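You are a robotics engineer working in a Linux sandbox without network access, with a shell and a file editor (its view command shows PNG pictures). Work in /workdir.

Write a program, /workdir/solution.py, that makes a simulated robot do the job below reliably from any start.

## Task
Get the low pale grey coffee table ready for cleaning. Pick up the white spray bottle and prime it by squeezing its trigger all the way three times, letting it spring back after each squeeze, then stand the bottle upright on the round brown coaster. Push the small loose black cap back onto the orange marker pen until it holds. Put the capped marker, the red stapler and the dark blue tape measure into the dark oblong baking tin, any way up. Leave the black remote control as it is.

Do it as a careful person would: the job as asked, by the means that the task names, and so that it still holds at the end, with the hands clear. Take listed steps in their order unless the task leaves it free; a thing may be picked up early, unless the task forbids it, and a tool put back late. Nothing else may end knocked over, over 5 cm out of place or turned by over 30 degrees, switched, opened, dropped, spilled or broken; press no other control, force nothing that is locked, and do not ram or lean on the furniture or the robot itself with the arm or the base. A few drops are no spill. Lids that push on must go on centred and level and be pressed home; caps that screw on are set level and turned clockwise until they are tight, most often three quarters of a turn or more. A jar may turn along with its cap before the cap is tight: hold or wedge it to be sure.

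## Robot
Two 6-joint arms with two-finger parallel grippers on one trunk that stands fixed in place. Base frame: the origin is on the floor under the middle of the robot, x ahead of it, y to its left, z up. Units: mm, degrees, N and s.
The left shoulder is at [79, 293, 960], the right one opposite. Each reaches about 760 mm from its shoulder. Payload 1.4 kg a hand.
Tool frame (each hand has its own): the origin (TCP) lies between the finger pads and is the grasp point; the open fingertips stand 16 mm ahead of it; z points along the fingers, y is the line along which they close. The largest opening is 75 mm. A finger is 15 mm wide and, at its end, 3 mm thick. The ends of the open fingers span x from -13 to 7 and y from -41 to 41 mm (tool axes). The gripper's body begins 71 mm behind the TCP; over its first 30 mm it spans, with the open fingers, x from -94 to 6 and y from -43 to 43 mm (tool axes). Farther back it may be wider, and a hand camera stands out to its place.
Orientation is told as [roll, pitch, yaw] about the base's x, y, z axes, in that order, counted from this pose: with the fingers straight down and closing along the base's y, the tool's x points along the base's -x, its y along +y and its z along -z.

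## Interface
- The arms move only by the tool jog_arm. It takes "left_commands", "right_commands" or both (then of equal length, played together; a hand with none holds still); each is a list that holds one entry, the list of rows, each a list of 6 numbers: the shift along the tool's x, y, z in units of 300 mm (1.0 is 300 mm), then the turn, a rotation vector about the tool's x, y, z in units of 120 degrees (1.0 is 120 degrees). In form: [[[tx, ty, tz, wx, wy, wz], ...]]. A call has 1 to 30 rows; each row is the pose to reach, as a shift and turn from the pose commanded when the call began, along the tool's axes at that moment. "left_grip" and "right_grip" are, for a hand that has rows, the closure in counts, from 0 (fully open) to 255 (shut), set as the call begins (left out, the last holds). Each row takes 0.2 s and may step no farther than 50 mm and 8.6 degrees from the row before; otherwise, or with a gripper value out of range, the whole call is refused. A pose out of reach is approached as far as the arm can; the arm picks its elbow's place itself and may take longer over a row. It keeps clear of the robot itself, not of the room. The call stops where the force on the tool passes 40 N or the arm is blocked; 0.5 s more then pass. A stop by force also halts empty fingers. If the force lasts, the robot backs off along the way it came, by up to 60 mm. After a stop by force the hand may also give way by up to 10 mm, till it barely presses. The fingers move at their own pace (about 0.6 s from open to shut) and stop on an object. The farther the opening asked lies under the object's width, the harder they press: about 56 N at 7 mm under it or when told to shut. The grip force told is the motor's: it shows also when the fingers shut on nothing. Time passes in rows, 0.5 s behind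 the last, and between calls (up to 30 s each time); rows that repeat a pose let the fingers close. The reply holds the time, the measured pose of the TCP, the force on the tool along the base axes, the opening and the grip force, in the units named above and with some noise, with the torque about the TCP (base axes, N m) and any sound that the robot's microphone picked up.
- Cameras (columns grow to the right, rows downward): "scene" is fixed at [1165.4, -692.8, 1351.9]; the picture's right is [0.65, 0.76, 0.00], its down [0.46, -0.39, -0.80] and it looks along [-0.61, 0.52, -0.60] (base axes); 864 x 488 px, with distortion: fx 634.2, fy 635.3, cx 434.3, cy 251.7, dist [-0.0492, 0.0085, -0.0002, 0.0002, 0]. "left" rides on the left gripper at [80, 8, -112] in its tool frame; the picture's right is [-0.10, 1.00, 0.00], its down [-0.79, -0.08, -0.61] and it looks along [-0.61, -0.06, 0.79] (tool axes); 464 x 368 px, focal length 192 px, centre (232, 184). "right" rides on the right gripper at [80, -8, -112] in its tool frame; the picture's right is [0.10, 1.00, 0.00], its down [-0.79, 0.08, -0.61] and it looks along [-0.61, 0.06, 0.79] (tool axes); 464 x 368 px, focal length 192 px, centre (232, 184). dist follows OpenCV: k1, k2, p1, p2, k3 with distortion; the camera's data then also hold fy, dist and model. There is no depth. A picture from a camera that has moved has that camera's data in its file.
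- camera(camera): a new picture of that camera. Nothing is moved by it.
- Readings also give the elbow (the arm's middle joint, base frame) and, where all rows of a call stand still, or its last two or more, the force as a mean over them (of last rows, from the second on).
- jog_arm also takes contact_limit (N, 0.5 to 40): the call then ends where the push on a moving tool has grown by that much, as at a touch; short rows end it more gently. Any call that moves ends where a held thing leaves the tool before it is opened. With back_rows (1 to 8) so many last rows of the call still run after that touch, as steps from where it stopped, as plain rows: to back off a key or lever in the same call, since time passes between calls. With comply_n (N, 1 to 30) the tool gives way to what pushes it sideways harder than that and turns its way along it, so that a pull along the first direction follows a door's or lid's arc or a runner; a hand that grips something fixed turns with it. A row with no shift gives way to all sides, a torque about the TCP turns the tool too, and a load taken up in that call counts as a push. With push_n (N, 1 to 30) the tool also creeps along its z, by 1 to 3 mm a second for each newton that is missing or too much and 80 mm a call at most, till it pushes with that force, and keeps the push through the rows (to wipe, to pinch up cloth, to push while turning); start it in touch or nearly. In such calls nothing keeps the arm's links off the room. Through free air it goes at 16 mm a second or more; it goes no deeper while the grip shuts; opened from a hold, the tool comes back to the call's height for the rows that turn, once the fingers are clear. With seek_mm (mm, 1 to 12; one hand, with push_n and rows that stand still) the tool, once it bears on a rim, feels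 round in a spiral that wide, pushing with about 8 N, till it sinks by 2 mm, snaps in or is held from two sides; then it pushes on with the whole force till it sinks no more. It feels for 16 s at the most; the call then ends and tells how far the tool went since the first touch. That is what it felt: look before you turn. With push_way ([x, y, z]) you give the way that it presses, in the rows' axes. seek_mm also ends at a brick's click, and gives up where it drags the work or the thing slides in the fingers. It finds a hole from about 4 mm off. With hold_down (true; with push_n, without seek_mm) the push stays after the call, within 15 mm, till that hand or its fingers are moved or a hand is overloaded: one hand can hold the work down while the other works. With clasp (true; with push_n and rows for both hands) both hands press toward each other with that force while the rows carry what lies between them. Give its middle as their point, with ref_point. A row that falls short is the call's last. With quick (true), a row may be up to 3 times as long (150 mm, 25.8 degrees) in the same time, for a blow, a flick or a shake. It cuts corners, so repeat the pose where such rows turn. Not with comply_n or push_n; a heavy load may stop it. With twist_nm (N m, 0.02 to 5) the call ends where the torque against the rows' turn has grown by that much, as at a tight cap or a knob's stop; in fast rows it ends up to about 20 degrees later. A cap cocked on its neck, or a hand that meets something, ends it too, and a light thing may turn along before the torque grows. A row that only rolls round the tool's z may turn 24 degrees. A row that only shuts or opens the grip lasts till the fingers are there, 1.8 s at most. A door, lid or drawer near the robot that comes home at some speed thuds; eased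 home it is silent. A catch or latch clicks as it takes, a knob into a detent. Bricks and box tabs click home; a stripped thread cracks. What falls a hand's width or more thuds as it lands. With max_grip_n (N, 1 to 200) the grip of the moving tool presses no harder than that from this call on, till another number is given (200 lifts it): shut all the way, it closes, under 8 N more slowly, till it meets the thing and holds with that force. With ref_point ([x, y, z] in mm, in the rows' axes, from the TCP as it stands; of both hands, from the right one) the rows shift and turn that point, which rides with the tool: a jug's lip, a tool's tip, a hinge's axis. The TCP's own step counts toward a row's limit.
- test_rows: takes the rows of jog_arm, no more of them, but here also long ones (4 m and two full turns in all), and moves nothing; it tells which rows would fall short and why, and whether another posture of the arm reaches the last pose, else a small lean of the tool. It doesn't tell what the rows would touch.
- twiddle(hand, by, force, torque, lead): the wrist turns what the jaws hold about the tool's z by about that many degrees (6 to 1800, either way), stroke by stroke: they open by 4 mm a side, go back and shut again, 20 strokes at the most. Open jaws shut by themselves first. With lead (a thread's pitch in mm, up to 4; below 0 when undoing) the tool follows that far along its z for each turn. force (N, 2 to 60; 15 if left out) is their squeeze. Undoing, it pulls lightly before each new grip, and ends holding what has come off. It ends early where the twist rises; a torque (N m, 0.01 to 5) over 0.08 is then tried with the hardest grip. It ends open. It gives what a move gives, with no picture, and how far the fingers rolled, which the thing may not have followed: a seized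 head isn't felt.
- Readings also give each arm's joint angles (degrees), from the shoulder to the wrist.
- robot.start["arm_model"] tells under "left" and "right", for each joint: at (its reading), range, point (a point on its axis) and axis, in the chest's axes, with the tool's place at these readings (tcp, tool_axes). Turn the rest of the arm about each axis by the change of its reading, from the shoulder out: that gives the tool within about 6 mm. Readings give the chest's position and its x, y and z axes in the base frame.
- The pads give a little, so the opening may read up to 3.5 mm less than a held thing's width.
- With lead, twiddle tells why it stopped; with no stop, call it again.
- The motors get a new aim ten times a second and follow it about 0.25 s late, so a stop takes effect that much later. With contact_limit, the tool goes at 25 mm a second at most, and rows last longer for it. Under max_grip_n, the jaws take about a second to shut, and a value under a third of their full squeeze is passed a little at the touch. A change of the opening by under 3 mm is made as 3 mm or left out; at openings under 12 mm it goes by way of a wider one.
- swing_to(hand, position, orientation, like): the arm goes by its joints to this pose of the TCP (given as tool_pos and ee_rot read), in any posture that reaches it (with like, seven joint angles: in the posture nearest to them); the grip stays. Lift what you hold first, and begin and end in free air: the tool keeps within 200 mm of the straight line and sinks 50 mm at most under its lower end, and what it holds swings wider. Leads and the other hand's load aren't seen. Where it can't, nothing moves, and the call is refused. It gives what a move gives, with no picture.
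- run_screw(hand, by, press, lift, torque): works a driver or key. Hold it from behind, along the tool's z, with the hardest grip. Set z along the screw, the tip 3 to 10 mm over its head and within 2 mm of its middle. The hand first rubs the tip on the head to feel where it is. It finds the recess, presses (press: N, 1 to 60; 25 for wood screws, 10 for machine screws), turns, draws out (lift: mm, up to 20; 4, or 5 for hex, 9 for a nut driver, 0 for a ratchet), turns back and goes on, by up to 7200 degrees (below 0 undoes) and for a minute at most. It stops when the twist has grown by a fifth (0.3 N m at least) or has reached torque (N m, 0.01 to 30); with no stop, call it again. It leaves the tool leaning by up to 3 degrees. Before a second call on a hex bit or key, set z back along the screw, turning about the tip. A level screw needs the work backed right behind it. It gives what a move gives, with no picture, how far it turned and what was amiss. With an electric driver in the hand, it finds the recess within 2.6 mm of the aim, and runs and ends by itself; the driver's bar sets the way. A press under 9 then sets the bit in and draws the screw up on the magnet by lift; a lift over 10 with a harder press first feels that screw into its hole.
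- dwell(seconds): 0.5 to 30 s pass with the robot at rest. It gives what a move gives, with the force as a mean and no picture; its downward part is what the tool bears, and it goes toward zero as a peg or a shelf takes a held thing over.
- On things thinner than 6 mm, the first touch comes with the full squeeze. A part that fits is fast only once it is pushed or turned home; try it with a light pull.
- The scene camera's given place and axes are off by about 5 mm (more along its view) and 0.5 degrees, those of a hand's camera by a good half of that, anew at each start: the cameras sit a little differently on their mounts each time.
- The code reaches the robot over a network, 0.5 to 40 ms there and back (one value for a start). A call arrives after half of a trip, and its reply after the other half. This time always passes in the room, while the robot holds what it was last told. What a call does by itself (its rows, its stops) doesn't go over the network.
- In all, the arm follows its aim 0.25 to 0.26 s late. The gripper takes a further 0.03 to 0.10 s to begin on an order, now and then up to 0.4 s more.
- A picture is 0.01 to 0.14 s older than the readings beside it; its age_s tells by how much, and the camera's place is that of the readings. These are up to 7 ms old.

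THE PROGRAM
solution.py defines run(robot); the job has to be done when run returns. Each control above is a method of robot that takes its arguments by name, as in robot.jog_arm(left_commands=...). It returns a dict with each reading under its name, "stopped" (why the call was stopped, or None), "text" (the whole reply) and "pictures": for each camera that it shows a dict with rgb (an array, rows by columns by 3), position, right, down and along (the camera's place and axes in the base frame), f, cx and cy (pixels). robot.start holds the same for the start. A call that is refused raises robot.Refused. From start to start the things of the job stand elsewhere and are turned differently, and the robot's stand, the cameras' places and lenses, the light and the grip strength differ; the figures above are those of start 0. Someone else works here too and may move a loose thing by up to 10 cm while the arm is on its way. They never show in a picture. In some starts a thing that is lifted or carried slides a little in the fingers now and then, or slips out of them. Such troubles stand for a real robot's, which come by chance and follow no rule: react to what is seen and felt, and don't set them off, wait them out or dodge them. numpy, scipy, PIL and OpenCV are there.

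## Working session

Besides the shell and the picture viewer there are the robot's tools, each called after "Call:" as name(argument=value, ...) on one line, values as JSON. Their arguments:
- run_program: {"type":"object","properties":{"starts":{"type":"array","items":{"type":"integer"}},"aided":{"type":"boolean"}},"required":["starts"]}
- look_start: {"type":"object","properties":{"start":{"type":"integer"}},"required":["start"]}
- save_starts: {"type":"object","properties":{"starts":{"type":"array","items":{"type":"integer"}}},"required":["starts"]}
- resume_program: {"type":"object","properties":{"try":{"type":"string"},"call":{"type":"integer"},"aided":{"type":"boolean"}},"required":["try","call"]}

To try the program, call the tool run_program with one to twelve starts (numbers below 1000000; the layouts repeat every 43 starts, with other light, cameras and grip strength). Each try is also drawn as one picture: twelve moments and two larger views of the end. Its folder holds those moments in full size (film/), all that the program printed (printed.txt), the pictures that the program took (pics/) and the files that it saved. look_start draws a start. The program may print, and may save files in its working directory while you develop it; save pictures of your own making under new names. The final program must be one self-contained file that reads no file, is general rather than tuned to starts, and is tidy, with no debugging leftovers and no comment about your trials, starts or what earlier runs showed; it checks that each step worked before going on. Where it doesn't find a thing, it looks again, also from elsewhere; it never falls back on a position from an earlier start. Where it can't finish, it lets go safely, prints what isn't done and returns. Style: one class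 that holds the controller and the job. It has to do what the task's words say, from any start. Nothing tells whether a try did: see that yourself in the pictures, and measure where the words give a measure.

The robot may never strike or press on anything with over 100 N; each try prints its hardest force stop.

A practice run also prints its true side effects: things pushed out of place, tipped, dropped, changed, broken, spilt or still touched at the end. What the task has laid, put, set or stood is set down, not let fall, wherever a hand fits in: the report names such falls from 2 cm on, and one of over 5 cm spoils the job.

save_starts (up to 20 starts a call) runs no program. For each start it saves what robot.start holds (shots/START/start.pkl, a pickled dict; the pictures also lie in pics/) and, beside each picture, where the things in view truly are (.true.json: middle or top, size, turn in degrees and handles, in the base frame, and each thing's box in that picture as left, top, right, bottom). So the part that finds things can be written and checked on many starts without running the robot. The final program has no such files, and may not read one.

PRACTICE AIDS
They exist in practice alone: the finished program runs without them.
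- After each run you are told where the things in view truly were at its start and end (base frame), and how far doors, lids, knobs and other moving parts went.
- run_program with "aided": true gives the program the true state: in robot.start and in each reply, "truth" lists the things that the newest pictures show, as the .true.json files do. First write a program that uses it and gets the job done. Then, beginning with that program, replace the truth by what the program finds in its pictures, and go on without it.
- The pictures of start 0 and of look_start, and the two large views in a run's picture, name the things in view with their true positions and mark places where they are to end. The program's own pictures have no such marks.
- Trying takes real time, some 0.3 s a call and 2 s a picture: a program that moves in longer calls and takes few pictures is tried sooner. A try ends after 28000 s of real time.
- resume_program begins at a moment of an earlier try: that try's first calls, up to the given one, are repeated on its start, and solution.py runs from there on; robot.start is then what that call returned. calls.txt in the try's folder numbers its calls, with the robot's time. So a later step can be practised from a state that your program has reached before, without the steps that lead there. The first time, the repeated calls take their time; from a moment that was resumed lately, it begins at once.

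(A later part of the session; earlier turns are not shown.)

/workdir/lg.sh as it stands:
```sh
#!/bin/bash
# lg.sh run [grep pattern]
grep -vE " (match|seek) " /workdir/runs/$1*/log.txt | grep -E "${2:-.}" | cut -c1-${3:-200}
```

Call:
run_program(starts=[3,13,4,20], aided=true)

```text
start 3: the program ran to its end; ended at 647 s after 689 calls; force stops 0; side effects: stapler is still touched; stapler arm is still touched; picture: runs/026_start3/film.png
truly, at the start (base frame, mm): spray bottle middle [262.0, -67.0, 587.0], turned 24.0 degrees; spray bottle trigger middle [228.0, -82.0, 677.0], turned to -0.0 degrees (shut 0.0, open 20.0); coaster middle [315.0, 50.0, 455.0], turned -173.0 degrees; marker pen middle [479.0, 101.0, 459.0], turned -73.0 degrees; loaf tin middle [526.0, -116.0, 487.0], turned -84.0 degrees; stapler middle [647.0, 227.0, 468.0], turned -102.0 degrees; tape measure middle [403.0, -305.0, 485.0], turned 81.0 degrees; coffee table middle [411.0, -200.0, 225.0], turned 180.0 degrees; marker cap middle [596.0, 50.0, 467.0], turned 180.0 degrees; remote control middle [221.0, 250.0, 461.0], turned -120.0 degrees; stapler arm middle [647.0, 225.0, 493.0], turned to -0.0 degrees (shut 0.0, open 9.0)
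truly, at the end (base frame, mm): spray bottle middle [311.0, 47.0, 593.0], turned 132.0 degrees; spray bottle trigger middle [336.0, 20.0, 683.0], turned to -0.0 degrees (shut 0.0, open 20.0); coaster middle [315.0, 50.0, 455.0], turned -173.0 degrees; marker pen middle [370.0, -165.0, 459.0], turned 171.0 degrees; loaf tin middle [526.0, -116.0, 487.0], turned -84.0 degrees; stapler middle [340.0, 450.0, 818.0], turned 32.0 degrees; tape measure middle [543.0, -186.0, 489.0], turned 6.0 degrees; stapler arm middle [329.0, 472.0, 818.0], turned to -0.0 degrees (shut 0.0, open 9.0)
truly, parts that move: spray bottle trigger turns from 0 (shut) to 20 (open) degrees: -0 at the start, -0 to 20 on the way, -0 at the end; stapler arm turns from 0 (shut) to 9 (open) degrees: -0 at the start, -0 to 0.5 on the way, -0 at the end
Mishaps: the pen doesn't show in front of the cap; row 1 steps farther than a row can; nothing moved; the pen has no cap on; the arm met something; the stapler slipped from the fingers; the stapler has been moved; no free place for the stapler
Not done: cap the pen; put the marker in the tin; put the stapler in the tin

start 13: the program ran to its end; ended at 1220 s after 1187 calls; force stops 0; side effects: spray tipped; spray was dropped, not set down; picture: runs/026_start13/film.png
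truly, at the start (base frame, mm): spray bottle middle [303.0, -130.0, 587.0], turned -32.0 degrees; spray bottle trigger middle [272.0, -110.0, 677.0], turned to -0.0 degrees (shut 0.0, open 20.0); coaster middle [283.0, 118.0, 455.0], turned 99.0 degrees; marker pen middle [485.0, 101.0, 459.0], turned -73.0 degrees; loaf tin middle [528.0, -77.0, 487.0], turned 6.0 degrees; stapler middle [552.0, 264.0, 468.0], turned 6.0 degrees; tape measure middle [498.0, -317.0, 485.0], turned 67.0 degrees; stapler arm middle [553.0, 264.0, 493.0], turned to -0.0 degrees (shut 0.0, open 9.0); marker cap middle [602.0, 50.0, 467.0], turned 180.0 degrees; remote control middle [227.0, 250.0, 461.0], turned -120.0 degrees; coffee table middle [417.0, -200.0, 225.0], turned 180.0 degrees
truly, at the end (base frame, mm): spray bottle middle [277.0, 52.0, 479.0], turned 20.0 degrees; spray bottle trigger middle [211.0, 125.0, 477.0], turned to -0.0 degrees (shut 0.0, open 20.0); coaster middle [287.0, 120.0, 455.0], turned 94.0 degrees; marker pen middle [552.0, -86.0, 463.0], turned 96.0 degrees; loaf tin middle [533.0, -77.0, 487.0], turned 6.0 degrees; stapler middle [553.0, -57.0, 472.0], turned 5.0 degrees; tape measure middle [457.0, -74.0, 489.0], turned 95.0 degrees
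truly, parts that move: spray bottle trigger turns from 0 (shut) to 20 (open) degrees: -0 at the start, -0 to -0 on the way, -0 at the end; stapler arm turns from 0 (shut) to 9 (open) degrees: -0 at the start, -0 to -0 on the way, -0 at the end
Mishaps: the bottle slipped from the fingers; the bottle can't be found; the arm met something; the arm can't follow its path
Not done: prime the bottle; stand the bottle on the coaster

start 4: the program ran to its end; ended at 380 s after 353 calls; force stops 0; side effects: none; picture: runs/026_start4/film.png
truly, at the start (base frame, mm): spray bottle middle [699.0, 135.0, 587.0], turned 83.0 degrees; spray bottle trigger middle [694.0, 98.0, 677.0], turned to -0.0 degrees (shut 0.0, open 20.0); coaster middle [635.0, -84.0, 455.0], turned 158.0 degrees; marker pen middle [437.0, -85.0, 459.0], turned 108.0 degrees; loaf tin middle [418.0, 147.0, 487.0], turned -174.0 degrees; stapler middle [474.0, -182.0, 468.0], turned -165.0 degrees; tape measure middle [394.0, 288.0, 485.0], turned 132.0 degrees; stapler arm middle [473.0, -182.0, 493.0], turned to -0.0 degrees (shut 0.0, open 9.0); marker cap middle [320.0, -34.0, 467.0], turned 0.0 degrees; coffee table middle [505.0, 216.0, 225.0], turned 0.0 degrees; remote control middle [695.0, -234.0, 461.0], turned 60.0 degrees
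truly, at the end (base frame, mm): spray bottle middle [641.0, -78.0, 593.0], turned 0.0 degrees; spray bottle trigger middle [604.0, -78.0, 683.0], turned to -0.0 degrees (shut 0.0, open 20.0); coaster middle [635.0, -84.0, 455.0], turned 158.0 degrees; marker pen middle [405.0, 118.0, 463.0], turned 97.0 degrees; loaf tin middle [418.0, 148.0, 487.0], turned -174.0 degrees; stapler middle [391.0, 164.0, 472.0], turned -174.0 degrees; tape measure middle [497.0, 148.0, 489.0], turned 96.0 degrees
truly, parts that move: spray bottle trigger turns from 0 (shut) to 20 (open) degrees: -0 at the start, -0 to 20 on the way, -0 at the end; stapler arm turns from 0 (shut) to 9 (open) degrees: -0 at the start, -0 to -0 on the way, -0 at the end
The job is done.

start 20: the program ran to its end; ended at 477 s after 547 calls; force stops 0; side effects: none; picture: runs/026_start20/film.png
truly, at the start (base frame, mm): spray bottle middle [662.0, -115.0, 587.0], turned 42.0 degrees; spray bottle trigger middle [635.0, -139.0, 677.0], turned to -0.0 degrees (shut 0.0, open 20.0); coaster middle [673.0, -264.0, 455.0], turned 158.0 degrees; marker pen middle [437.0, -324.0, 459.0], turned 107.0 degrees; loaf tin middle [376.0, -161.0, 487.0], turned 168.0 degrees; stapler middle [281.0, -441.0, 468.0], turned 124.0 degrees; tape measure middle [430.0, -38.0, 485.0], turned 172.0 degrees; stapler arm middle [280.0, -440.0, 493.0], turned to -0.0 degrees (shut 0.0, open 9.0); marker cap middle [320.0, -273.0, 467.0], turned 0.0 degrees
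truly, at the end (base frame, mm): spray bottle middle [676.0, -264.0, 593.0], turned 1.0 degrees; spray bottle trigger middle [639.0, -264.0, 683.0], turned to -0.0 degrees (shut 0.0, open 20.0); coaster middle [673.0, -264.0, 455.0], turned 158.0 degrees; marker pen middle [374.0, -188.0, 463.0], turned 78.0 degrees; loaf tin middle [377.0, -161.0, 487.0], turned 168.0 degrees; tape measure middle [456.0, -181.0, 489.0], turned -102.0 degrees
truly, parts that move: spray bottle trigger turns from 0 (shut) to 20 (open) degrees: -0 at the start, -0 to 20 on the way, -0 at the end; stapler arm turns from 0 (shut) to 9 (open) degrees: -0 at the start, -0 to -0 on the way, -0 at the end
Mishaps: row 1 steps farther than a row can; nothing moved
The job is done.
```

```bash
cd /workdir; echo == 3; ./lg.sh 026_start3 "TROUBLE|CHECK|SOUND|STOP|seat|pull|line up|take |lay |plan|nib|width" 190 | awk '$1>100' | head -90
```

```text
== 3
 101.7 CHECKPOINT standbottle call 92
 118.7 lay bottle right off [-0.06  0.05  0.    0.5  -0.27 -1.05]
 123.4 CHECKPOINT cappen call 112
 142.2 take pen left off [ 0.19 -0.05  0.01 -1.23 -1.45  0.24] grip [-147.    0. -103.  -12.    0.  -35.]
 143.5 width 12.7 13.6 51.2
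 161.3 lay pen left off [ 0.91  0.15 -0.01  0.36 -1.27  1.85]
 178.8 take cap left off [-0.19  0.35 -0.    4.34 -1.59 -1.28] grip [ 50. 120. -24.  -7.   7.  17.]
 179.9 width 13.0 14 50.9
 192.2 lay cap left off [-0.36 -0.91  0.26 -0.37  1.22  0.96]
 211.5 take pen right off [ 0.04  0.46  0.26  2.59  2.24 -0.23] grip [  0.  44.   0. -11.   0. -35.]
 212.6 width 12.7 13.6 51.0
 231.9 take cap left off [ 0.38 -0.05 -0.37 -0.47  0.21 -0.79] grip [ 39. 146. -10.   0.   0.  10.]
 233.2 width 13.5 14 50.3
 235.4 mating plan 4.76 (array([ 18.95,  20.01, 148.37, -17.24, -42.64, -42.28]), array([-26.89,  54.6 , 132.87, -64.12,  49.66, -89.98]))
 249.3 CHECKPOINT faced call 229
 249.3 line up False 1.6 60.0
 251.9 line up False 2.5 40.6
 253.6 line up False 1.4 40.1
 253.6 TROUBLE the pen doesn't show in front of the cap [('cap_pen', 1927), ('line_up', 1868)]
 255.7 mating plan 4.83 (array([ 37.12,  38.69, 121.27, -22.84, -44.  , -47.12]), array([  1.62,  27.87, 143.65,  -5.92,  45.88, -92.75]))
 267.1 CHECKPOINT faced call 255
 267.1 line up True 2.8 60.6
 269.8 line up True 1.1 38.1
 271.9 line up True 2.5 27.5
 273.4 line up True 1.9 24.1
 275.1 line up True 0.2 23.1
 281.7 seat 0 [ 2.6 12.6]
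 286.4 seat 1 [ 7.  12.5]
 291.2 seat 2 [ 7.4 12.6]
 296.0 seat 3 [8.9 3.7]
 299.5 line up True 9.0 23.4
 302.8 line up True 3.5 36.7
 304.7 line up True 2.5 26.3
 306.5 line up True 1.9 25.1
 308.2 line up True 1.5 24.4
 314.5 seat 0 [1.3 5.5]
 319.3 seat 1 [1.5 5.4]
 328.5 TROUBLE row 1 steps farther than a row can; nothing moved [('cap_pen', 1928), ('press_home', 1905), ('<lambda>', 1881), ('send', 1072), ('f', 2121), ('call', 68), ('_answer', 54)]
 333.9 mating plan 4.64 (array([ 26.87,  57.09, 118.  , -24.46, -36.86, -54.63]), array([-13.81,  78.9 , 117.04, -65.78,  48.98, -93.66]))
 345.5 CHECKPOINT faced call 353
 345.5 line up False 1.4 60.0
 348.1 line up False 1.2 39.9
 349.8 line up False 0.4 39.8
 349.8 TROUBLE the pen doesn't show in front of the cap [('cap_pen', 1927), ('line_up', 1868)]
 352.0 mating plan 5.07 (array([ 39.9 ,  52.5 ,  91.95,  11.82, -54.57,  -6.88]), array([ 10.01,  56.89, 103.68,  57.53,  48.5 , -47.55]))
 365.4 CHECKPOINT faced call 378
 365.4 line up False 4.0 61.6
 368.6 line up False 1.4 41.6
 370.5 line up False 0.6 40.3
 370.5 TROUBLE the pen doesn't show in front of the cap [('cap_pen', 1927), ('line_up', 1868)]
 372.9 mating plan 5.12 (array([ 29.9 ,  45.79, 131.25, -45.96, -62.63,   1.88]), array([-12.05,  37.81, 110.92,  49.73,  36.16, -83.21]))
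 381.1 CHECKPOINT faced call 403
 381.1 line up False 2.9 60.8
 383.8 line up False 1.7 39.3
 385.5 line up False 1.1 38.5
 385.5 TROUBLE the pen doesn't show in front of the cap [('cap_pen', 1927), ('line_up', 1868)]
 387.7 mating plan 5.06 (array([ 20.54,  66.03, 114.9 , -41.96, -53.65, -27.28]), array([-15.43,  67.08,  86.12,  31.8 ,  39.02, -88.18]))
 397.0 CHECKPOINT faced call 428
 397.0 line up False 9.6 59.2
 401.8 line up False 2.6 40.2
 403.8 line up False 2.5 39.8
 403.8 TROUBLE the pen doesn't show in front of the cap [('cap_pen', 1927), ('line_up', 1868)]
 418.9 lay cap left off [-0.11 -0.1  -0.08  0.38  1.02  5.36]
 438.4 take cap left off [ 0.03  0.15  0.01  0.84 -0.01  0.21] grip [132. 101. -23.   0.   0.  10.]
 439.7 width 13.8 14 51.4
 441.7 mating plan 5.2 (array([ 13.39,  64.86, 114.34, -21.27, -46.67, -48.99]), array([-20.94,  90.51,  73.79, -11.74,  61.62, -84.75]))
 454.7 CHECKPOINT faced call 490
 454.7 line up False 2.9 58.3
 457.5 line up False 3.2 42.7
 459.7 line up False 4.6 40.3
 459.7 TROUBLE the pen doesn't show in front of the cap [('cap_pen', 1927), ('line_up', 1868)]
 462.3 mating plan 5.2 (array([ 39.68,  40.07, 124.61, -27.16, -48.81, -21.42]), array([  3.78,  34.09, 134.68,  19.87,  51.62, -67.49]))
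 475.8 CHECKPOINT faced call 516
 475.8 line up False 2.3 59.3
 478.3 line up False 2.9 40.2
 479.8 line up False 1.6 38.3
 479.8 TROUBLE the pen doesn't show in front of the cap [('cap_pen', 1927), ('line_up', 1868)]
 497.2 lay cap left off [ 0.32  0.03 -0.15  0.53 -1.47 -0.02]
 516.9 lay pen right off [-0.04 -0.    0.07  0.19  0.83  1.96]
 521.6 CHECKPOINT putmarker call 563
 521.6 TROUBLE the pen has no cap on [('<lambda>', 2049), ('stow', 1978)]
 521.6 TROUBLE the pen has no cap on [('<lambda>', 2049), ('stow', 1978)]
 521.6 TROUBLE the pen has no cap on [('<lambda>', 2049), ('stow', 1978)]
 521.6 TROUBLE the pen has no cap on [('<lambda>', 2049), ('stow', 1978)]
 521.6 TROUBLE the pen has no cap on [('<lambda>', 2049), ('stow', 1978)]
 521.6 TROUBLE the pen has no cap on [('<lambda>', 2049), ('stow', 1978)]
 521.6 TROUBLE the pen has no cap on [('<lambda>', 2049), ('stow', 1978)]
 521.6 TROUBLE the pen has no cap on [('<lambda>', 2049), ('stow', 1978)]
 521.6 CHECKPOINT putstapler call 570
 539.7 take stapler left off [ 0.05 -0.01 -0.02  0.75  0.16  0.38] grip [-142.    0.    0.   25.   -4.   48.]
```

```bash
cd /workdir && echo == 13; ./lg.sh 026_start13 "TROUBLE|CHECK|SOUND|STOP|take |lay |plan|nib|width|PIC|truth" 190 | awk '$1>35' | head -40; grep " seek " runs/026_start13/log.txt | awk '$1>50' | head -14; echo == 20;  ./lg.sh 026_start20 "TROUBLE|CHECK|SOUND|STOP|seat|pull|line up" 220 | awk '$1>100' | head -40
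```

```text
== 13
  53.1 PIC 10 right
  53.1 PIC 11 scene
  55.1 PIC 12 right
  55.1 PIC 13 scene
  58.6 take bottle right off [-0.45 -0.1   0.   -1.43  2.16 -1.2 ] grip [  0. 180.   0.   0.   0. 254.]
  59.9 width 23.8 25 50.1
  62.1 PIC 14 right
  62.1 truth {'spray bottle': ([303.0, -127.0, 587.0], -32.0, 1)}
  62.1 squeeze plan 1.07 [330.  90. 502.]
  66.3 STOP stopped in row 9 (right hand): the held thing left the tool; the commanded pose is now the measured one []
  66.3 TROUBLE the bottle slipped from the fingers [('prime_bottle', 1717), ('move', 1208), ('drive', 1100), ('send', 1079), ('check_holds', 1270)]
  66.3 PIC 15 scene
  68.4 PIC 16 scene
  74.9 PIC 17 right
  78.5 PIC 18 right
  80.8 PIC 19 right
  83.2 PIC 20 right
  86.1 PIC 21 right
  90.2 PIC 22 scene
  96.0 PIC 23 left
  99.9 PIC 24 left
 102.2 PIC 25 left
 104.4 PIC 26 left
 107.3 PIC 27 left
 111.4 PIC 28 scene
 111.4 TROUBLE the bottle can't be found [('prime_bottle', 1707), ('locate', 1421), ('find', 1415)]
 111.4 PIC 29 scene
 114.0 PIC 30 scene
 119.5 PIC 31 right
 123.2 PIC 32 right
 125.5 PIC 33 right
 127.8 PIC 34 right
 130.7 PIC 35 right
 134.9 PIC 36 scene
 140.7 PIC 37 left
 144.5 PIC 38 left
 146.7 PIC 39 left
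 148.9 PIC 40 left
 151.8 PIC 41 left
 155.9 PIC 42 scene
  68.4 seek scene bottle 0.59 (array([435.,  -3., 452.]), -104)
  74.9 seek right bottle 0.59 (array([624., 259., 481.]), -104)
  78.5 seek right bottle 0.67 (array([513., -96., 481.]), -165)
  80.8 seek right bottle 0.46 (array([ 334., -117.,  452.]), -152)
  83.2 seek right bottle 0 None
  86.1 seek right bottle 0 None
  90.2 seek scene bottle 0.61 (array([435.,  -3., 452.]), -105)
  96.0 seek left bottle 0.3 (array([315.,  93., 452.]), -177)
  99.9 seek left bottle 0.28 (array([300., 171., 452.]), 59)
 102.2 seek left bottle 0 None
 104.4 seek left bottle 0 None
 107.3 seek left bottle 0 None
 111.4 seek scene bottle 0.59 (array([435.,  -2., 452.]), -105)
 114.0 seek scene bottle 0.56 (array([440.,  -7., 452.]), -98)
== 20
 101.6 CHECKPOINT standbottle call 92
 119.6 CHECKPOINT cappen call 110
 204.2 CHECKPOINT faced call 188
 204.2 line up True 4.7 56.5
 207.1 line up True 2.8 36.7
 209.0 line up True 1.5 24.7
 215.1 seat 0 [4.3 3.2]
 225.8 STOP stopped in row 3 (left hand): the arm was blocked; the commanded pose is now the measured one []
 225.8 TROUBLE row 1 steps farther than a row can; nothing moved [('cap_pen', 1928), ('press_home', 1910), ('<lambda>', 1881), ('send', 1072), ('f', 2121), ('call', 68), ('_answer', 54)]
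 237.2 CHECKPOINT faced call 241
 237.2 line up True 4.2 61.6
 239.9 line up True 4.7 37.7
 241.7 line up True 2.8 24.7
 243.6 line up True 4.4 23.9
 245.2 line up True 2.0 24.6
 247.2 line up True 1.5 24.2
 253.4 seat 0 [4.9 3. ]
 264.3 STOP stopped in row 3 (left hand): the arm was blocked; the commanded pose is now the measured one []
 264.3 TROUBLE row 1 steps farther than a row can; nothing moved [('cap_pen', 1928), ('press_home', 1910), ('<lambda>', 1881), ('send', 1072), ('f', 2121), ('call', 68), ('_answer', 54)]
 276.1 CHECKPOINT faced call 308
 276.1 line up True 6.8 60.9
 279.1 line up True 3.9 37.9
 281.0 line up True 0.7 26.8
 287.2 seat 0 [3.9 3.6]
 303.0 pull 4.2 [10.3 12.3]
 307.1 line up True 5.8 36.1
 309.0 line up True 5.0 37.9
 310.8 line up True 3.6 26.7
 312.6 line up True 6.0 23.3
 314.3 line up True 2.0 25.0
 315.7 line up True 1.8 24.0
 317.6 line up True 3.2 24.0
 325.5 seat 0 [1.1 5.4]
 341.3 pull 5.2 [ 1.7 10.5]
 342.5 SOUND heard: thud
 346.0 CHECKPOINT putmarker call 417
 398.9 CHECKPOINT putstapler call 464
 446.1 CHECKPOINT puttape call 516
```

```bash
cd /workdir && ./lg.sh 026_start3 "PIC|line up" 100 | awk '($1>249 && $1<252)|| ($1>345 && $1<346)|| ($1>365 && $1<366)|| ($1>454 && $1<455)' | tr '\n' ' '; grep -E "match" runs/026_start3/log.txt | awk '($1>249 && $1<252)' | grep -E "pen|cap"; ./lg.sh 026_start20 "slide|seat|push|pull|take (pen|cap)|mating|PIC|truth" 170 | awk '($1>150 && $1<226 && !/PIC|truth/) || ($1>208 && $1<238 && /PIC|truth/) || ($1>317 && $1<347)'
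```

```text
 249.3 PIC 47 scene  249.3 PIC 48 left  249.3 PIC 49 scene  249.3 PIC 50 right  249.3 PIC 51 left  249.3 line up False 1.6 60.0  251.9 PIC 52 scene  251.9 PIC 53 right  251.9 PIC 54 left  251.9 line up False 2.5 40.6  345.5 PIC 96 scene  345.5 PIC 97 left  345.5 PIC 98 scene  345.5 PIC 99 right  345.5 PIC 100 left  345.5 line up False 1.4 60.0  365.4 PIC 110 scene  365.4 PIC 111 left  365.4 PIC 112 scene  365.4 PIC 113 right  365.4 PIC 114 left  365.4 line up False 4.0 61.6  454.7 PIC 158 scene  454.7 PIC 159 left  454.7 PIC 160 scene  454.7 PIC 161 right  454.7 PIC 162 left  454.7 line up False 2.9 58.3  249.3 match scene pen (0.97, 0.72, 0.2)
 249.3 match scene cap (0.97, 0.2, 1.6)
 249.3 match scene cap (0.97, 0.2, 1.6)
 249.3 match left pen (0.23, 0.69, 1.3)
 249.3 match left cap (1.0, 0.46, 0.2)
 249.3 match left pen (0.19, 0.65, 1.6)
 249.3 match scene pen (0.98, 0.72, 0.1)
 249.3 match scene cap (0.88, 0.2, 1.6)
 249.3 match scene cap (0.88, 0.2, 1.6)
 249.3 match right pen (1.0, 0.41, 0.0)
 249.3 match right cap None
 249.3 match right cap None
 249.3 match left pen (0.25, 1.0, 0.2)
 249.3 match left pen (0.18, 0.64, 0.3)
 249.3 match left cap (1.0, 0.45, 0.0)
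 249.3 match left pen (0.22, 0.65, 0.3)
 251.9 match scene pen (1.0, 0.72, 0.0)
 251.9 match scene cap (0.66, 0.33, 1.8)
 251.9 match scene cap (0.66, 0.33, 1.8)
 251.9 match right pen (1.0, 0.41, 0.1)
 251.9 match right cap None
 251.9 match right cap None
 251.9 match left pen (0.38, 1.0, 0.7)
 251.9 match left pen (0.24, 0.66, 0.0)
 251.9 match left cap (1.0, 0.45, 0.0)
 251.9 match left pen (0.26, 0.66, 0.1)
 168.3 take pen left off [-0.1  -0.12  0.27  0.89 -0.06 -0.76] grip [-127.    0. -127.  -11.    0.  -35.]
 187.0 take cap right off [ 0.33  0.06 -0.35 -1.01 -3.28 -0.53] grip [-99. 129.  18.   0.   0.  10.]
 190.3 mating plan 3.86 (array([  6.17,  73.81, 114.8 ,  -4.19,  39.64, -88.25]), array([ 45.01,  65.73, 103.49, -26.25, -15.95,  94.41]))
 209.0 PIC 46 scene
 209.0 truth {'marker pen': ([352.0, 168.0, 616.0], -102.0, 128), 'marker cap': ([363.0, 89.0, 671.0], -133.0, 55)}
 209.0 PIC 47 left
 209.0 truth {'marker pen': ([352.0, 168.0, 616.0], -102.0, 128), 'marker cap': ([363.0, 89.0, 672.0], -133.0, 55)}
 209.0 PIC 48 right
 209.0 truth {'marker pen': ([352.0, 168.0, 616.0], -102.0, 128), 'marker cap': ([363.0, 89.0, 672.0], -133.0, 55)}
 210.7 slide [ 1.4 19.7]
 212.2 slide [ 1.7 13.2]
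 213.7 slide [0.6 6.3]
 215.1 seat 0 [4.3 3.2]
 216.2 push 6 [5.5 2.5]
 217.4 push 9 [5.5 1.6]
 218.5 push 12 [5.4 0.5]
 219.7 push 15 [ 4.5 -0.4]
 220.8 push 18 [ 4.7 -1.5]
 221.9 push 21 [ 4.5 -2.2]
 223.1 push 24 [ 3.8 -3.6]
 224.2 push 27 [ 4.5 -4.1]
 225.8 push 30 [11.2  9.4]
 228.8 PIC 49 scene
 228.8 truth {'marker pen': ([356.0, 169.0, 617.0], -101.0, 129), 'marker cap': ([366.0, 72.0, 688.0], -135.0, 55)}
 234.8 PIC 50 scene
 234.8 truth {'marker pen': ([312.0, 172.0, 575.0], -107.0, 124), 'marker cap': ([372.0, 37.0, 637.0], -135.0, 54)}
 234.8 PIC 51 left
 234.8 truth {'marker pen': ([312.0, 172.0, 575.0], -107.0, 124), 'marker cap': ([372.0, 37.0, 637.0], -135.0, 54)}
 237.2 PIC 52 scene
 237.2 truth {'marker pen': ([312.0, 172.0, 575.0], -107.0, 124), 'marker cap': ([344.0, 63.0, 647.0], -103.0, 56)}
 237.2 PIC 53 right
 237.2 truth {'marker pen': ([312.0, 172.0, 575.0], -107.0, 124), 'marker cap': ([344.0, 63.0, 647.0], -103.0, 56)}
 237.2 PIC 54 scene
 237.2 truth {'marker pen': ([312.0, 172.0, 575.0], -107.0, 124), 'marker cap': ([344.0, 63.0, 647.0], -103.0, 56)}
 237.2 PIC 55 left
 237.2 truth {'marker pen': ([312.0, 172.0, 575.0], -107.0, 124), 'marker cap': ([344.0, 63.0, 647.0], -103.0, 56)}
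 237.2 PIC 56 right
 237.2 truth {'marker pen': ([312.0, 172.0, 575.0], -107.0, 124), 'marker cap': ([344.0, 63.0, 647.0], -103.0, 56)}
 317.6 PIC 104 scene
 317.6 truth {'marker pen': ([423.0, 197.0, 580.0], -114.0, 137), 'marker cap': ([426.0, 129.0, 645.0], -135.0, 42)}
 317.6 PIC 105 left
 317.6 truth {'marker pen': ([423.0, 197.0, 580.0], -114.0, 137), 'marker cap': ([426.0, 129.0, 645.0], -135.0, 42)}
 317.6 PIC 106 right
 317.6 truth {'marker pen': ([423.0, 197.0, 580.0], -114.0, 137), 'marker cap': ([426.0, 129.0, 645.0], -135.0, 42)}
 321.1 slide [ 2.8 18.9]
 322.6 slide [ 2.6 13.3]
 324.2 slide [2.  6.8]
 325.5 seat 0 [1.1 5.4]
 326.7 push 6 [2.5 3.8]
 327.8 push 9 [2.8 3.1]
 329.0 push 12 [4.4 1.4]
 330.1 push 15 [5.2 0.2]
 331.4 push 18 [ 5.3 -0.2]
 332.5 push 21 [ 6.  -1.1]
 333.6 push 24 [ 7.1 -3.1]
 334.8 push 27 [ 7.2 -3.6]
 335.9 push 30 [ 9.8 -4.8]
 341.3 pull 5.2 [ 1.7 10.5]
 346.0 PIC 107 right
 346.0 truth {}
```

```bash
cd /workdir && ls && wc -l src/* && cat src/i_cap.py
```

```text
__pycache__
anchor.py
batch.py
build.py
calib0.py
colstat.py
crop.py
dev.py
devtools.py
drive.txt
drv.py
drv2.py
ed.py
edg.py
errfit.py
errmodel.py
fing.py
fing2.py
fric.py
fric2.py
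grip0.py
grip1.py
hooks.py
kin0.py
lg.sh
lib0.py
look1.py
mont.py
off.py
ovs.py
perpic.py
pics
rect.py
runs
sfm.py
shapefit.py
shapes0.py
sheet.py
shots
solution.py
src
start0
stiff0.py
t_a.py
t_dbg.py
t_dbg2.py
t_dig.py
t_job.py
t_m2.py
t_m3.py
t_m4.py
t_mate.py
t_scene.py
t_tip.py
tab.py
tab2.py
v
x1.py
x2.py
x3.py
x4.py
x5.py
x6.py
x7.py
x8.py
zoom.py
   111 src/a_geometry.py
    88 src/b_arm.py
   177 src/c_shapes.py
    94 src/cc_grips.py
   285 src/d_vision.py
   247 src/e_belief.py
   419 src/f_motion.py
   232 src/g_handling.py
    92 src/h_bottle.py
   197 src/i_cap.py
    56 src/j_tin.py
    74 src/k_job.py
  2072 total

    # The pen: one hand holds its butt, the other the cap, and they meet in the air.

    def fetch_pen_and_cap(self):
        """Gets the two into different hands; returns the pen's hand and the cap's."""
        def by(name, wanted):
            def purpose(hand, grip, _):
                """The cap must not hide the nib from its hand's camera. The pen's
                nib had best point to the camera's side, and stand well out."""
                sideways, _, forward, place = grip.pose[2]
                if hand != wanted:
                    return np.inf
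                if name == "cap":
                    hiding = abs(0.58 * sideways - 0.81 * forward)
                    deep = np.linalg.norm(grip.pose[:2, 3]) < 5.5
                    return 0.6 * ramp(hiding, 0.5, 0.85) if deep and hiding < 0.88 else np.inf
                if sideways > 0:
                    out = 45 * forward - place
                    return 1.5 * ramp(out, 35, 8) if out > 8 and place < -5 and forward > -0.55 else np.inf
                return 1.5 if place < -32 and forward > -0.1 else np.inf

            return purpose

        def cost(name, hand):
            holder = self.things[name].holder
            if holder:
                return min(by(name, hand)(holder, self.hold(holder), 0), 25)
            return min(self.best_take(name, by(name, hand))[0], 15 if name == "cap" else 10)

        self.locate("pen", "cap")
        hand = min(SIDE, key=lambda hand: cost("pen", hand) + cost("cap", OTHER[hand]))
        purposes = {"pen": by("pen", hand), "cap": by("cap", OTHER[hand])}
        for name, purpose in purposes.items():
            if not self.serves(name, purpose):
                self.ready(name, purpose)
        for name, purpose in purposes.items():
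            self.fetch(name, purpose)
        return hand, OTHER[hand]

    def plan_mating(self, hand, other):
        """The joint readings of both arms with the cap home, where they can press it hard."""
        frames = np.tile(np.eye(4), (9000, 1, 1))
        frames[:, :3, :3] = Rotation.random(len(frames), self.random).as_matrix()
        frames[:, :3, 3] = self.random.uniform([270, -200, 580], [540, 200, 820], (len(frames), 3))
        spins, obstacles = turn(Z, range(0, 360, 15)), self.obstacles(*SIDE)

        def postures(hand, middle, sign):
            """For each frame at the cap's mouth: a cost; joints there, drawn back, and their give."""
            where, tools = np.repeat(frames, len(spins), axis=0), spins @ self.hold(hand).pose
            joints, drawn = (self.readings_for(hand, (frames[:, None] @ shift(z=z) @ tools).reshape(-1, 4, 4))
                             for z in (middle, middle + 60 * (sign < 0)))
            give = yielding(link_poses(hand, joints), where[:, :3, 3], sign * where[:, :3, 2])
            costs = (sum(strain(hand, near) for near in (joints, drawn, joints + MOST_PUSH * give))
                     + self.distrust(hand, joints)
                     + 0.3 * RAD * (give**2 * STIFFNESS).sum(axis=1) + (joints[:, 4] / 70) ** 4)
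            costs = np.where(np.isfinite(costs), costs, np.inf).reshape(len(frames), -1)
            picks = costs.argmin(axis=1) + len(spins) * np.arange(len(frames))
            return costs.min(axis=1), np.stack([joints, drawn, give], axis=1)[picks]

        def judge(*sides):
            sides = dict(zip((hand, other), sides))
            if any(self.room(hand, joints, 14, obstacles, self.load(hand)) < 30
                   for hand, side in sides.items() for joints in side[:2]):
                return np.inf
            for force in range(0, MOST_PUSH + 1, 2):
                if self.leeway({hand: side[0] + force * side[2] for hand, side in sides.items()}) < 8:
                    return np.inf if force < 18 else (MOST_PUSH + 2 - force) / 3
            return 0

        pen_costs, pen_sides = postures(hand, -MOUTH, 1)
        cap_costs, cap_sides = postures(other, 15.5, -1)
        costs = pen_costs + cap_costs + self.outlying(frames[:, :2, 3]) / 40 + frames[:, 2, 3] / 300
        cost, pen_side, cap_side = cheapest(zip(costs, pen_sides, cap_sides), judge, 1000, 30)
        LOG('mating plan', round(cost,2), pen_side is not None and (pen_side[0], cap_side[0]))  #DEV
        if cost == np.inf:
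            LOG('NOPATH', self.hold(hand).pose[2].round(2), self.hold(other).pose[2].round(2), np.isfinite(costs).sum())  #DEV
            self.empty_hands()
            raise RuntimeError("no place to cap the pen")
        return pen_side[0], cap_side[0]

    def seating(self):
        """How far the cap's mouth is to the side of its home on the pen, and short of it."""
        x, y, z = carry(inverse(self.pose("pen")) @ self.pose("cap"), -15.5 * Z)
        return np.hypot(x, y), z - MOUTH

    def in_line(self, short, tool):
        """The pose nearest to a given one at which the cap's tool holds it in line with the pen."""
        pen, held = self.pose("pen"), self.things["cap"].pose
        spin = heading((inverse(pen) @ tool @ held)[:2, 0])
        return pen @ shift(z=MOUTH + 15.5 + short) @ turn(Z, spin) @ inverse(held)

    def sight_tip(self, camera):
        """Looks along the cap at the pen's tip, trusting little else on where that is sideways."""
        view, slot = self.picture(camera), self.slot["pen"]
        self.spread[slot, slot] += np.diag([3, 3, 0, 4, 4, 0]) ** 2
        seen = self.match(view, "pen", PEN_TIP)
        seen = "pen" in self.study(view) or seen
        SHOW(self, view)  #DEV
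        return seen

    def face_off(self, hand, other):
        """Brings pen and cap to where they are to meet, still well apart."""
        pen_joints, cap_joints = self.plan_mating(hand, other)
        self.make_way(other, pen_joints, 130)
        self.move(hand, pen_joints)
        self.check_load(hand)
        self.move(other, self.in_line(60, self.links(other, cap_joints)[6]))
        self.check_load(other)

    def line_up(self, hand, other):
        """Brings the cap's mouth just in front of the nib."""
        misses = 0
        for short in (36, 26, 25, 24, 24, 24, 24):
            self.loosen("pen")
            self.loosen("cap")
            for camera in ("scene", hand):
                self.look(camera)
            seen = self.sight_tip(other)
            aside, away = self.seating()
            LOG('line up', seen, round(aside,1), round(away,1))  #DEV
            misses += not seen
            if misses > 2:
                raise self.mishap(other, "the pen doesn't show in front of the cap")
            if seen and aside < 1.6 and away < 28:
                break
            self.line(other, self.in_line(short if seen else 40, self.tool(other)), 5)

    def presser(self, hand, other):
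        """A function that presses cap and pen together with some forces (pen's axes) in turn.

        It commands the joints as far beyond home as they give under each force.
        """
        pen = self.pose("pen")
        rest = {hand: self.aim(hand),
                other: self.readings_for(other, self.in_line(0, self.tool(other))) + self.arms[other].sag}
        return lambda forces: self.send({arm: [tool_at(arm, rest[arm] + yielding(
            self.links(arm), carry(pen, MOUTH * Z), sign * pen[:3, :3] @ force))
            for force in forces] for arm, sign in ((hand, 1), (other, -1))})

    def feel_in(self, bear):
        """Rubs the cap's rim to and fro on the pen's nose till it slips over; returns whether it did."""
        bear(np.outer(np.linspace(0, FIRST_PUSH, 4), Z))
        for stroke in range(8):
            LOG('seat', stroke, np.round(self.seating(),1))  #DEV
            if not 5.5 < self.seating()[1] < 15:
                break
            sweep = (1 + stroke / 5) * np.sin(np.linspace(0, 2 * np.pi, 19))
            bear([*np.outer(sweep, turn(Z, 67.5 * stroke)[:3, 0]) + 0.3 * Z, 2 * Z, FIRST_PUSH * Z])
        return self.seating()[0] < 5 and self.seating()[1] <= 5.5

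    def press_home(self, hand, other):
        """Slides the cap over the nib and presses ever harder; returns whether it then holds."""
        for short in (19, 13, 6):
            self.line(other, self.in_line(short, self.tool(other)), 3)
            LOG('slide', np.round(self.seating(),1))  #DEV
        bear, push = self.presser(hand, other), FIRST_PUSH
        entered = self.feel_in(bear)
        try:
            while entered and push < MOST_PUSH and "snap" not in self.reply["text"]:
                entered = not bear(np.outer([push + 1, push + 2, push + 3], Z))
                push += 3
                LOG('push', push, np.round(self.seating(),1))  #DEV
        except RuntimeError as trouble:
            self.troubles.append(str(trouble))
        bear(np.outer(np.linspace(push, 0, push // 2 + 2), Z))
        if not entered:
            return False
        slack = self.seating()[1]
        bear(np.outer([-1, -2, -3, -3], Z))
        LOG('pull', round(slack,1), np.round(self.seating(),1))  #DEV
        holds = self.seating()[1] < slack + 6
        bear(np.outer([-2, -1, 0], Z))
        return holds

    def cap_pen(self):
        if "marker" in self.things:
            return
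        hand, other = self.fetch_pen_and_cap()
        self.face_off(hand, other)
        CHECK(self, 'faced')  #DEV
        for _ in range(3):
            self.line_up(hand, other)
            if self.press_home(hand, other):
                break
            self.line(other, self.in_line(36, self.tool(other)), 5)
        else:
            mishap = self.mishap(other, "the cap doesn't hold")
            if self.troubles.count(str(mishap)) % 2:
                self.empty_hands()
            raise mishap
        self.register("marker", self.things["pen"].pose, np.zeros((6, 6)), hand)
        del self.things["pen"], self.things["cap"]
        self.arms[hand].held, self.arms[other].held = "marker", None
        self.set_grip(other, 36)
        self.glide(other, self.tool(other) @ shift(z=-50), 10)
        self.loosen("marker")
        self.look(other)
```

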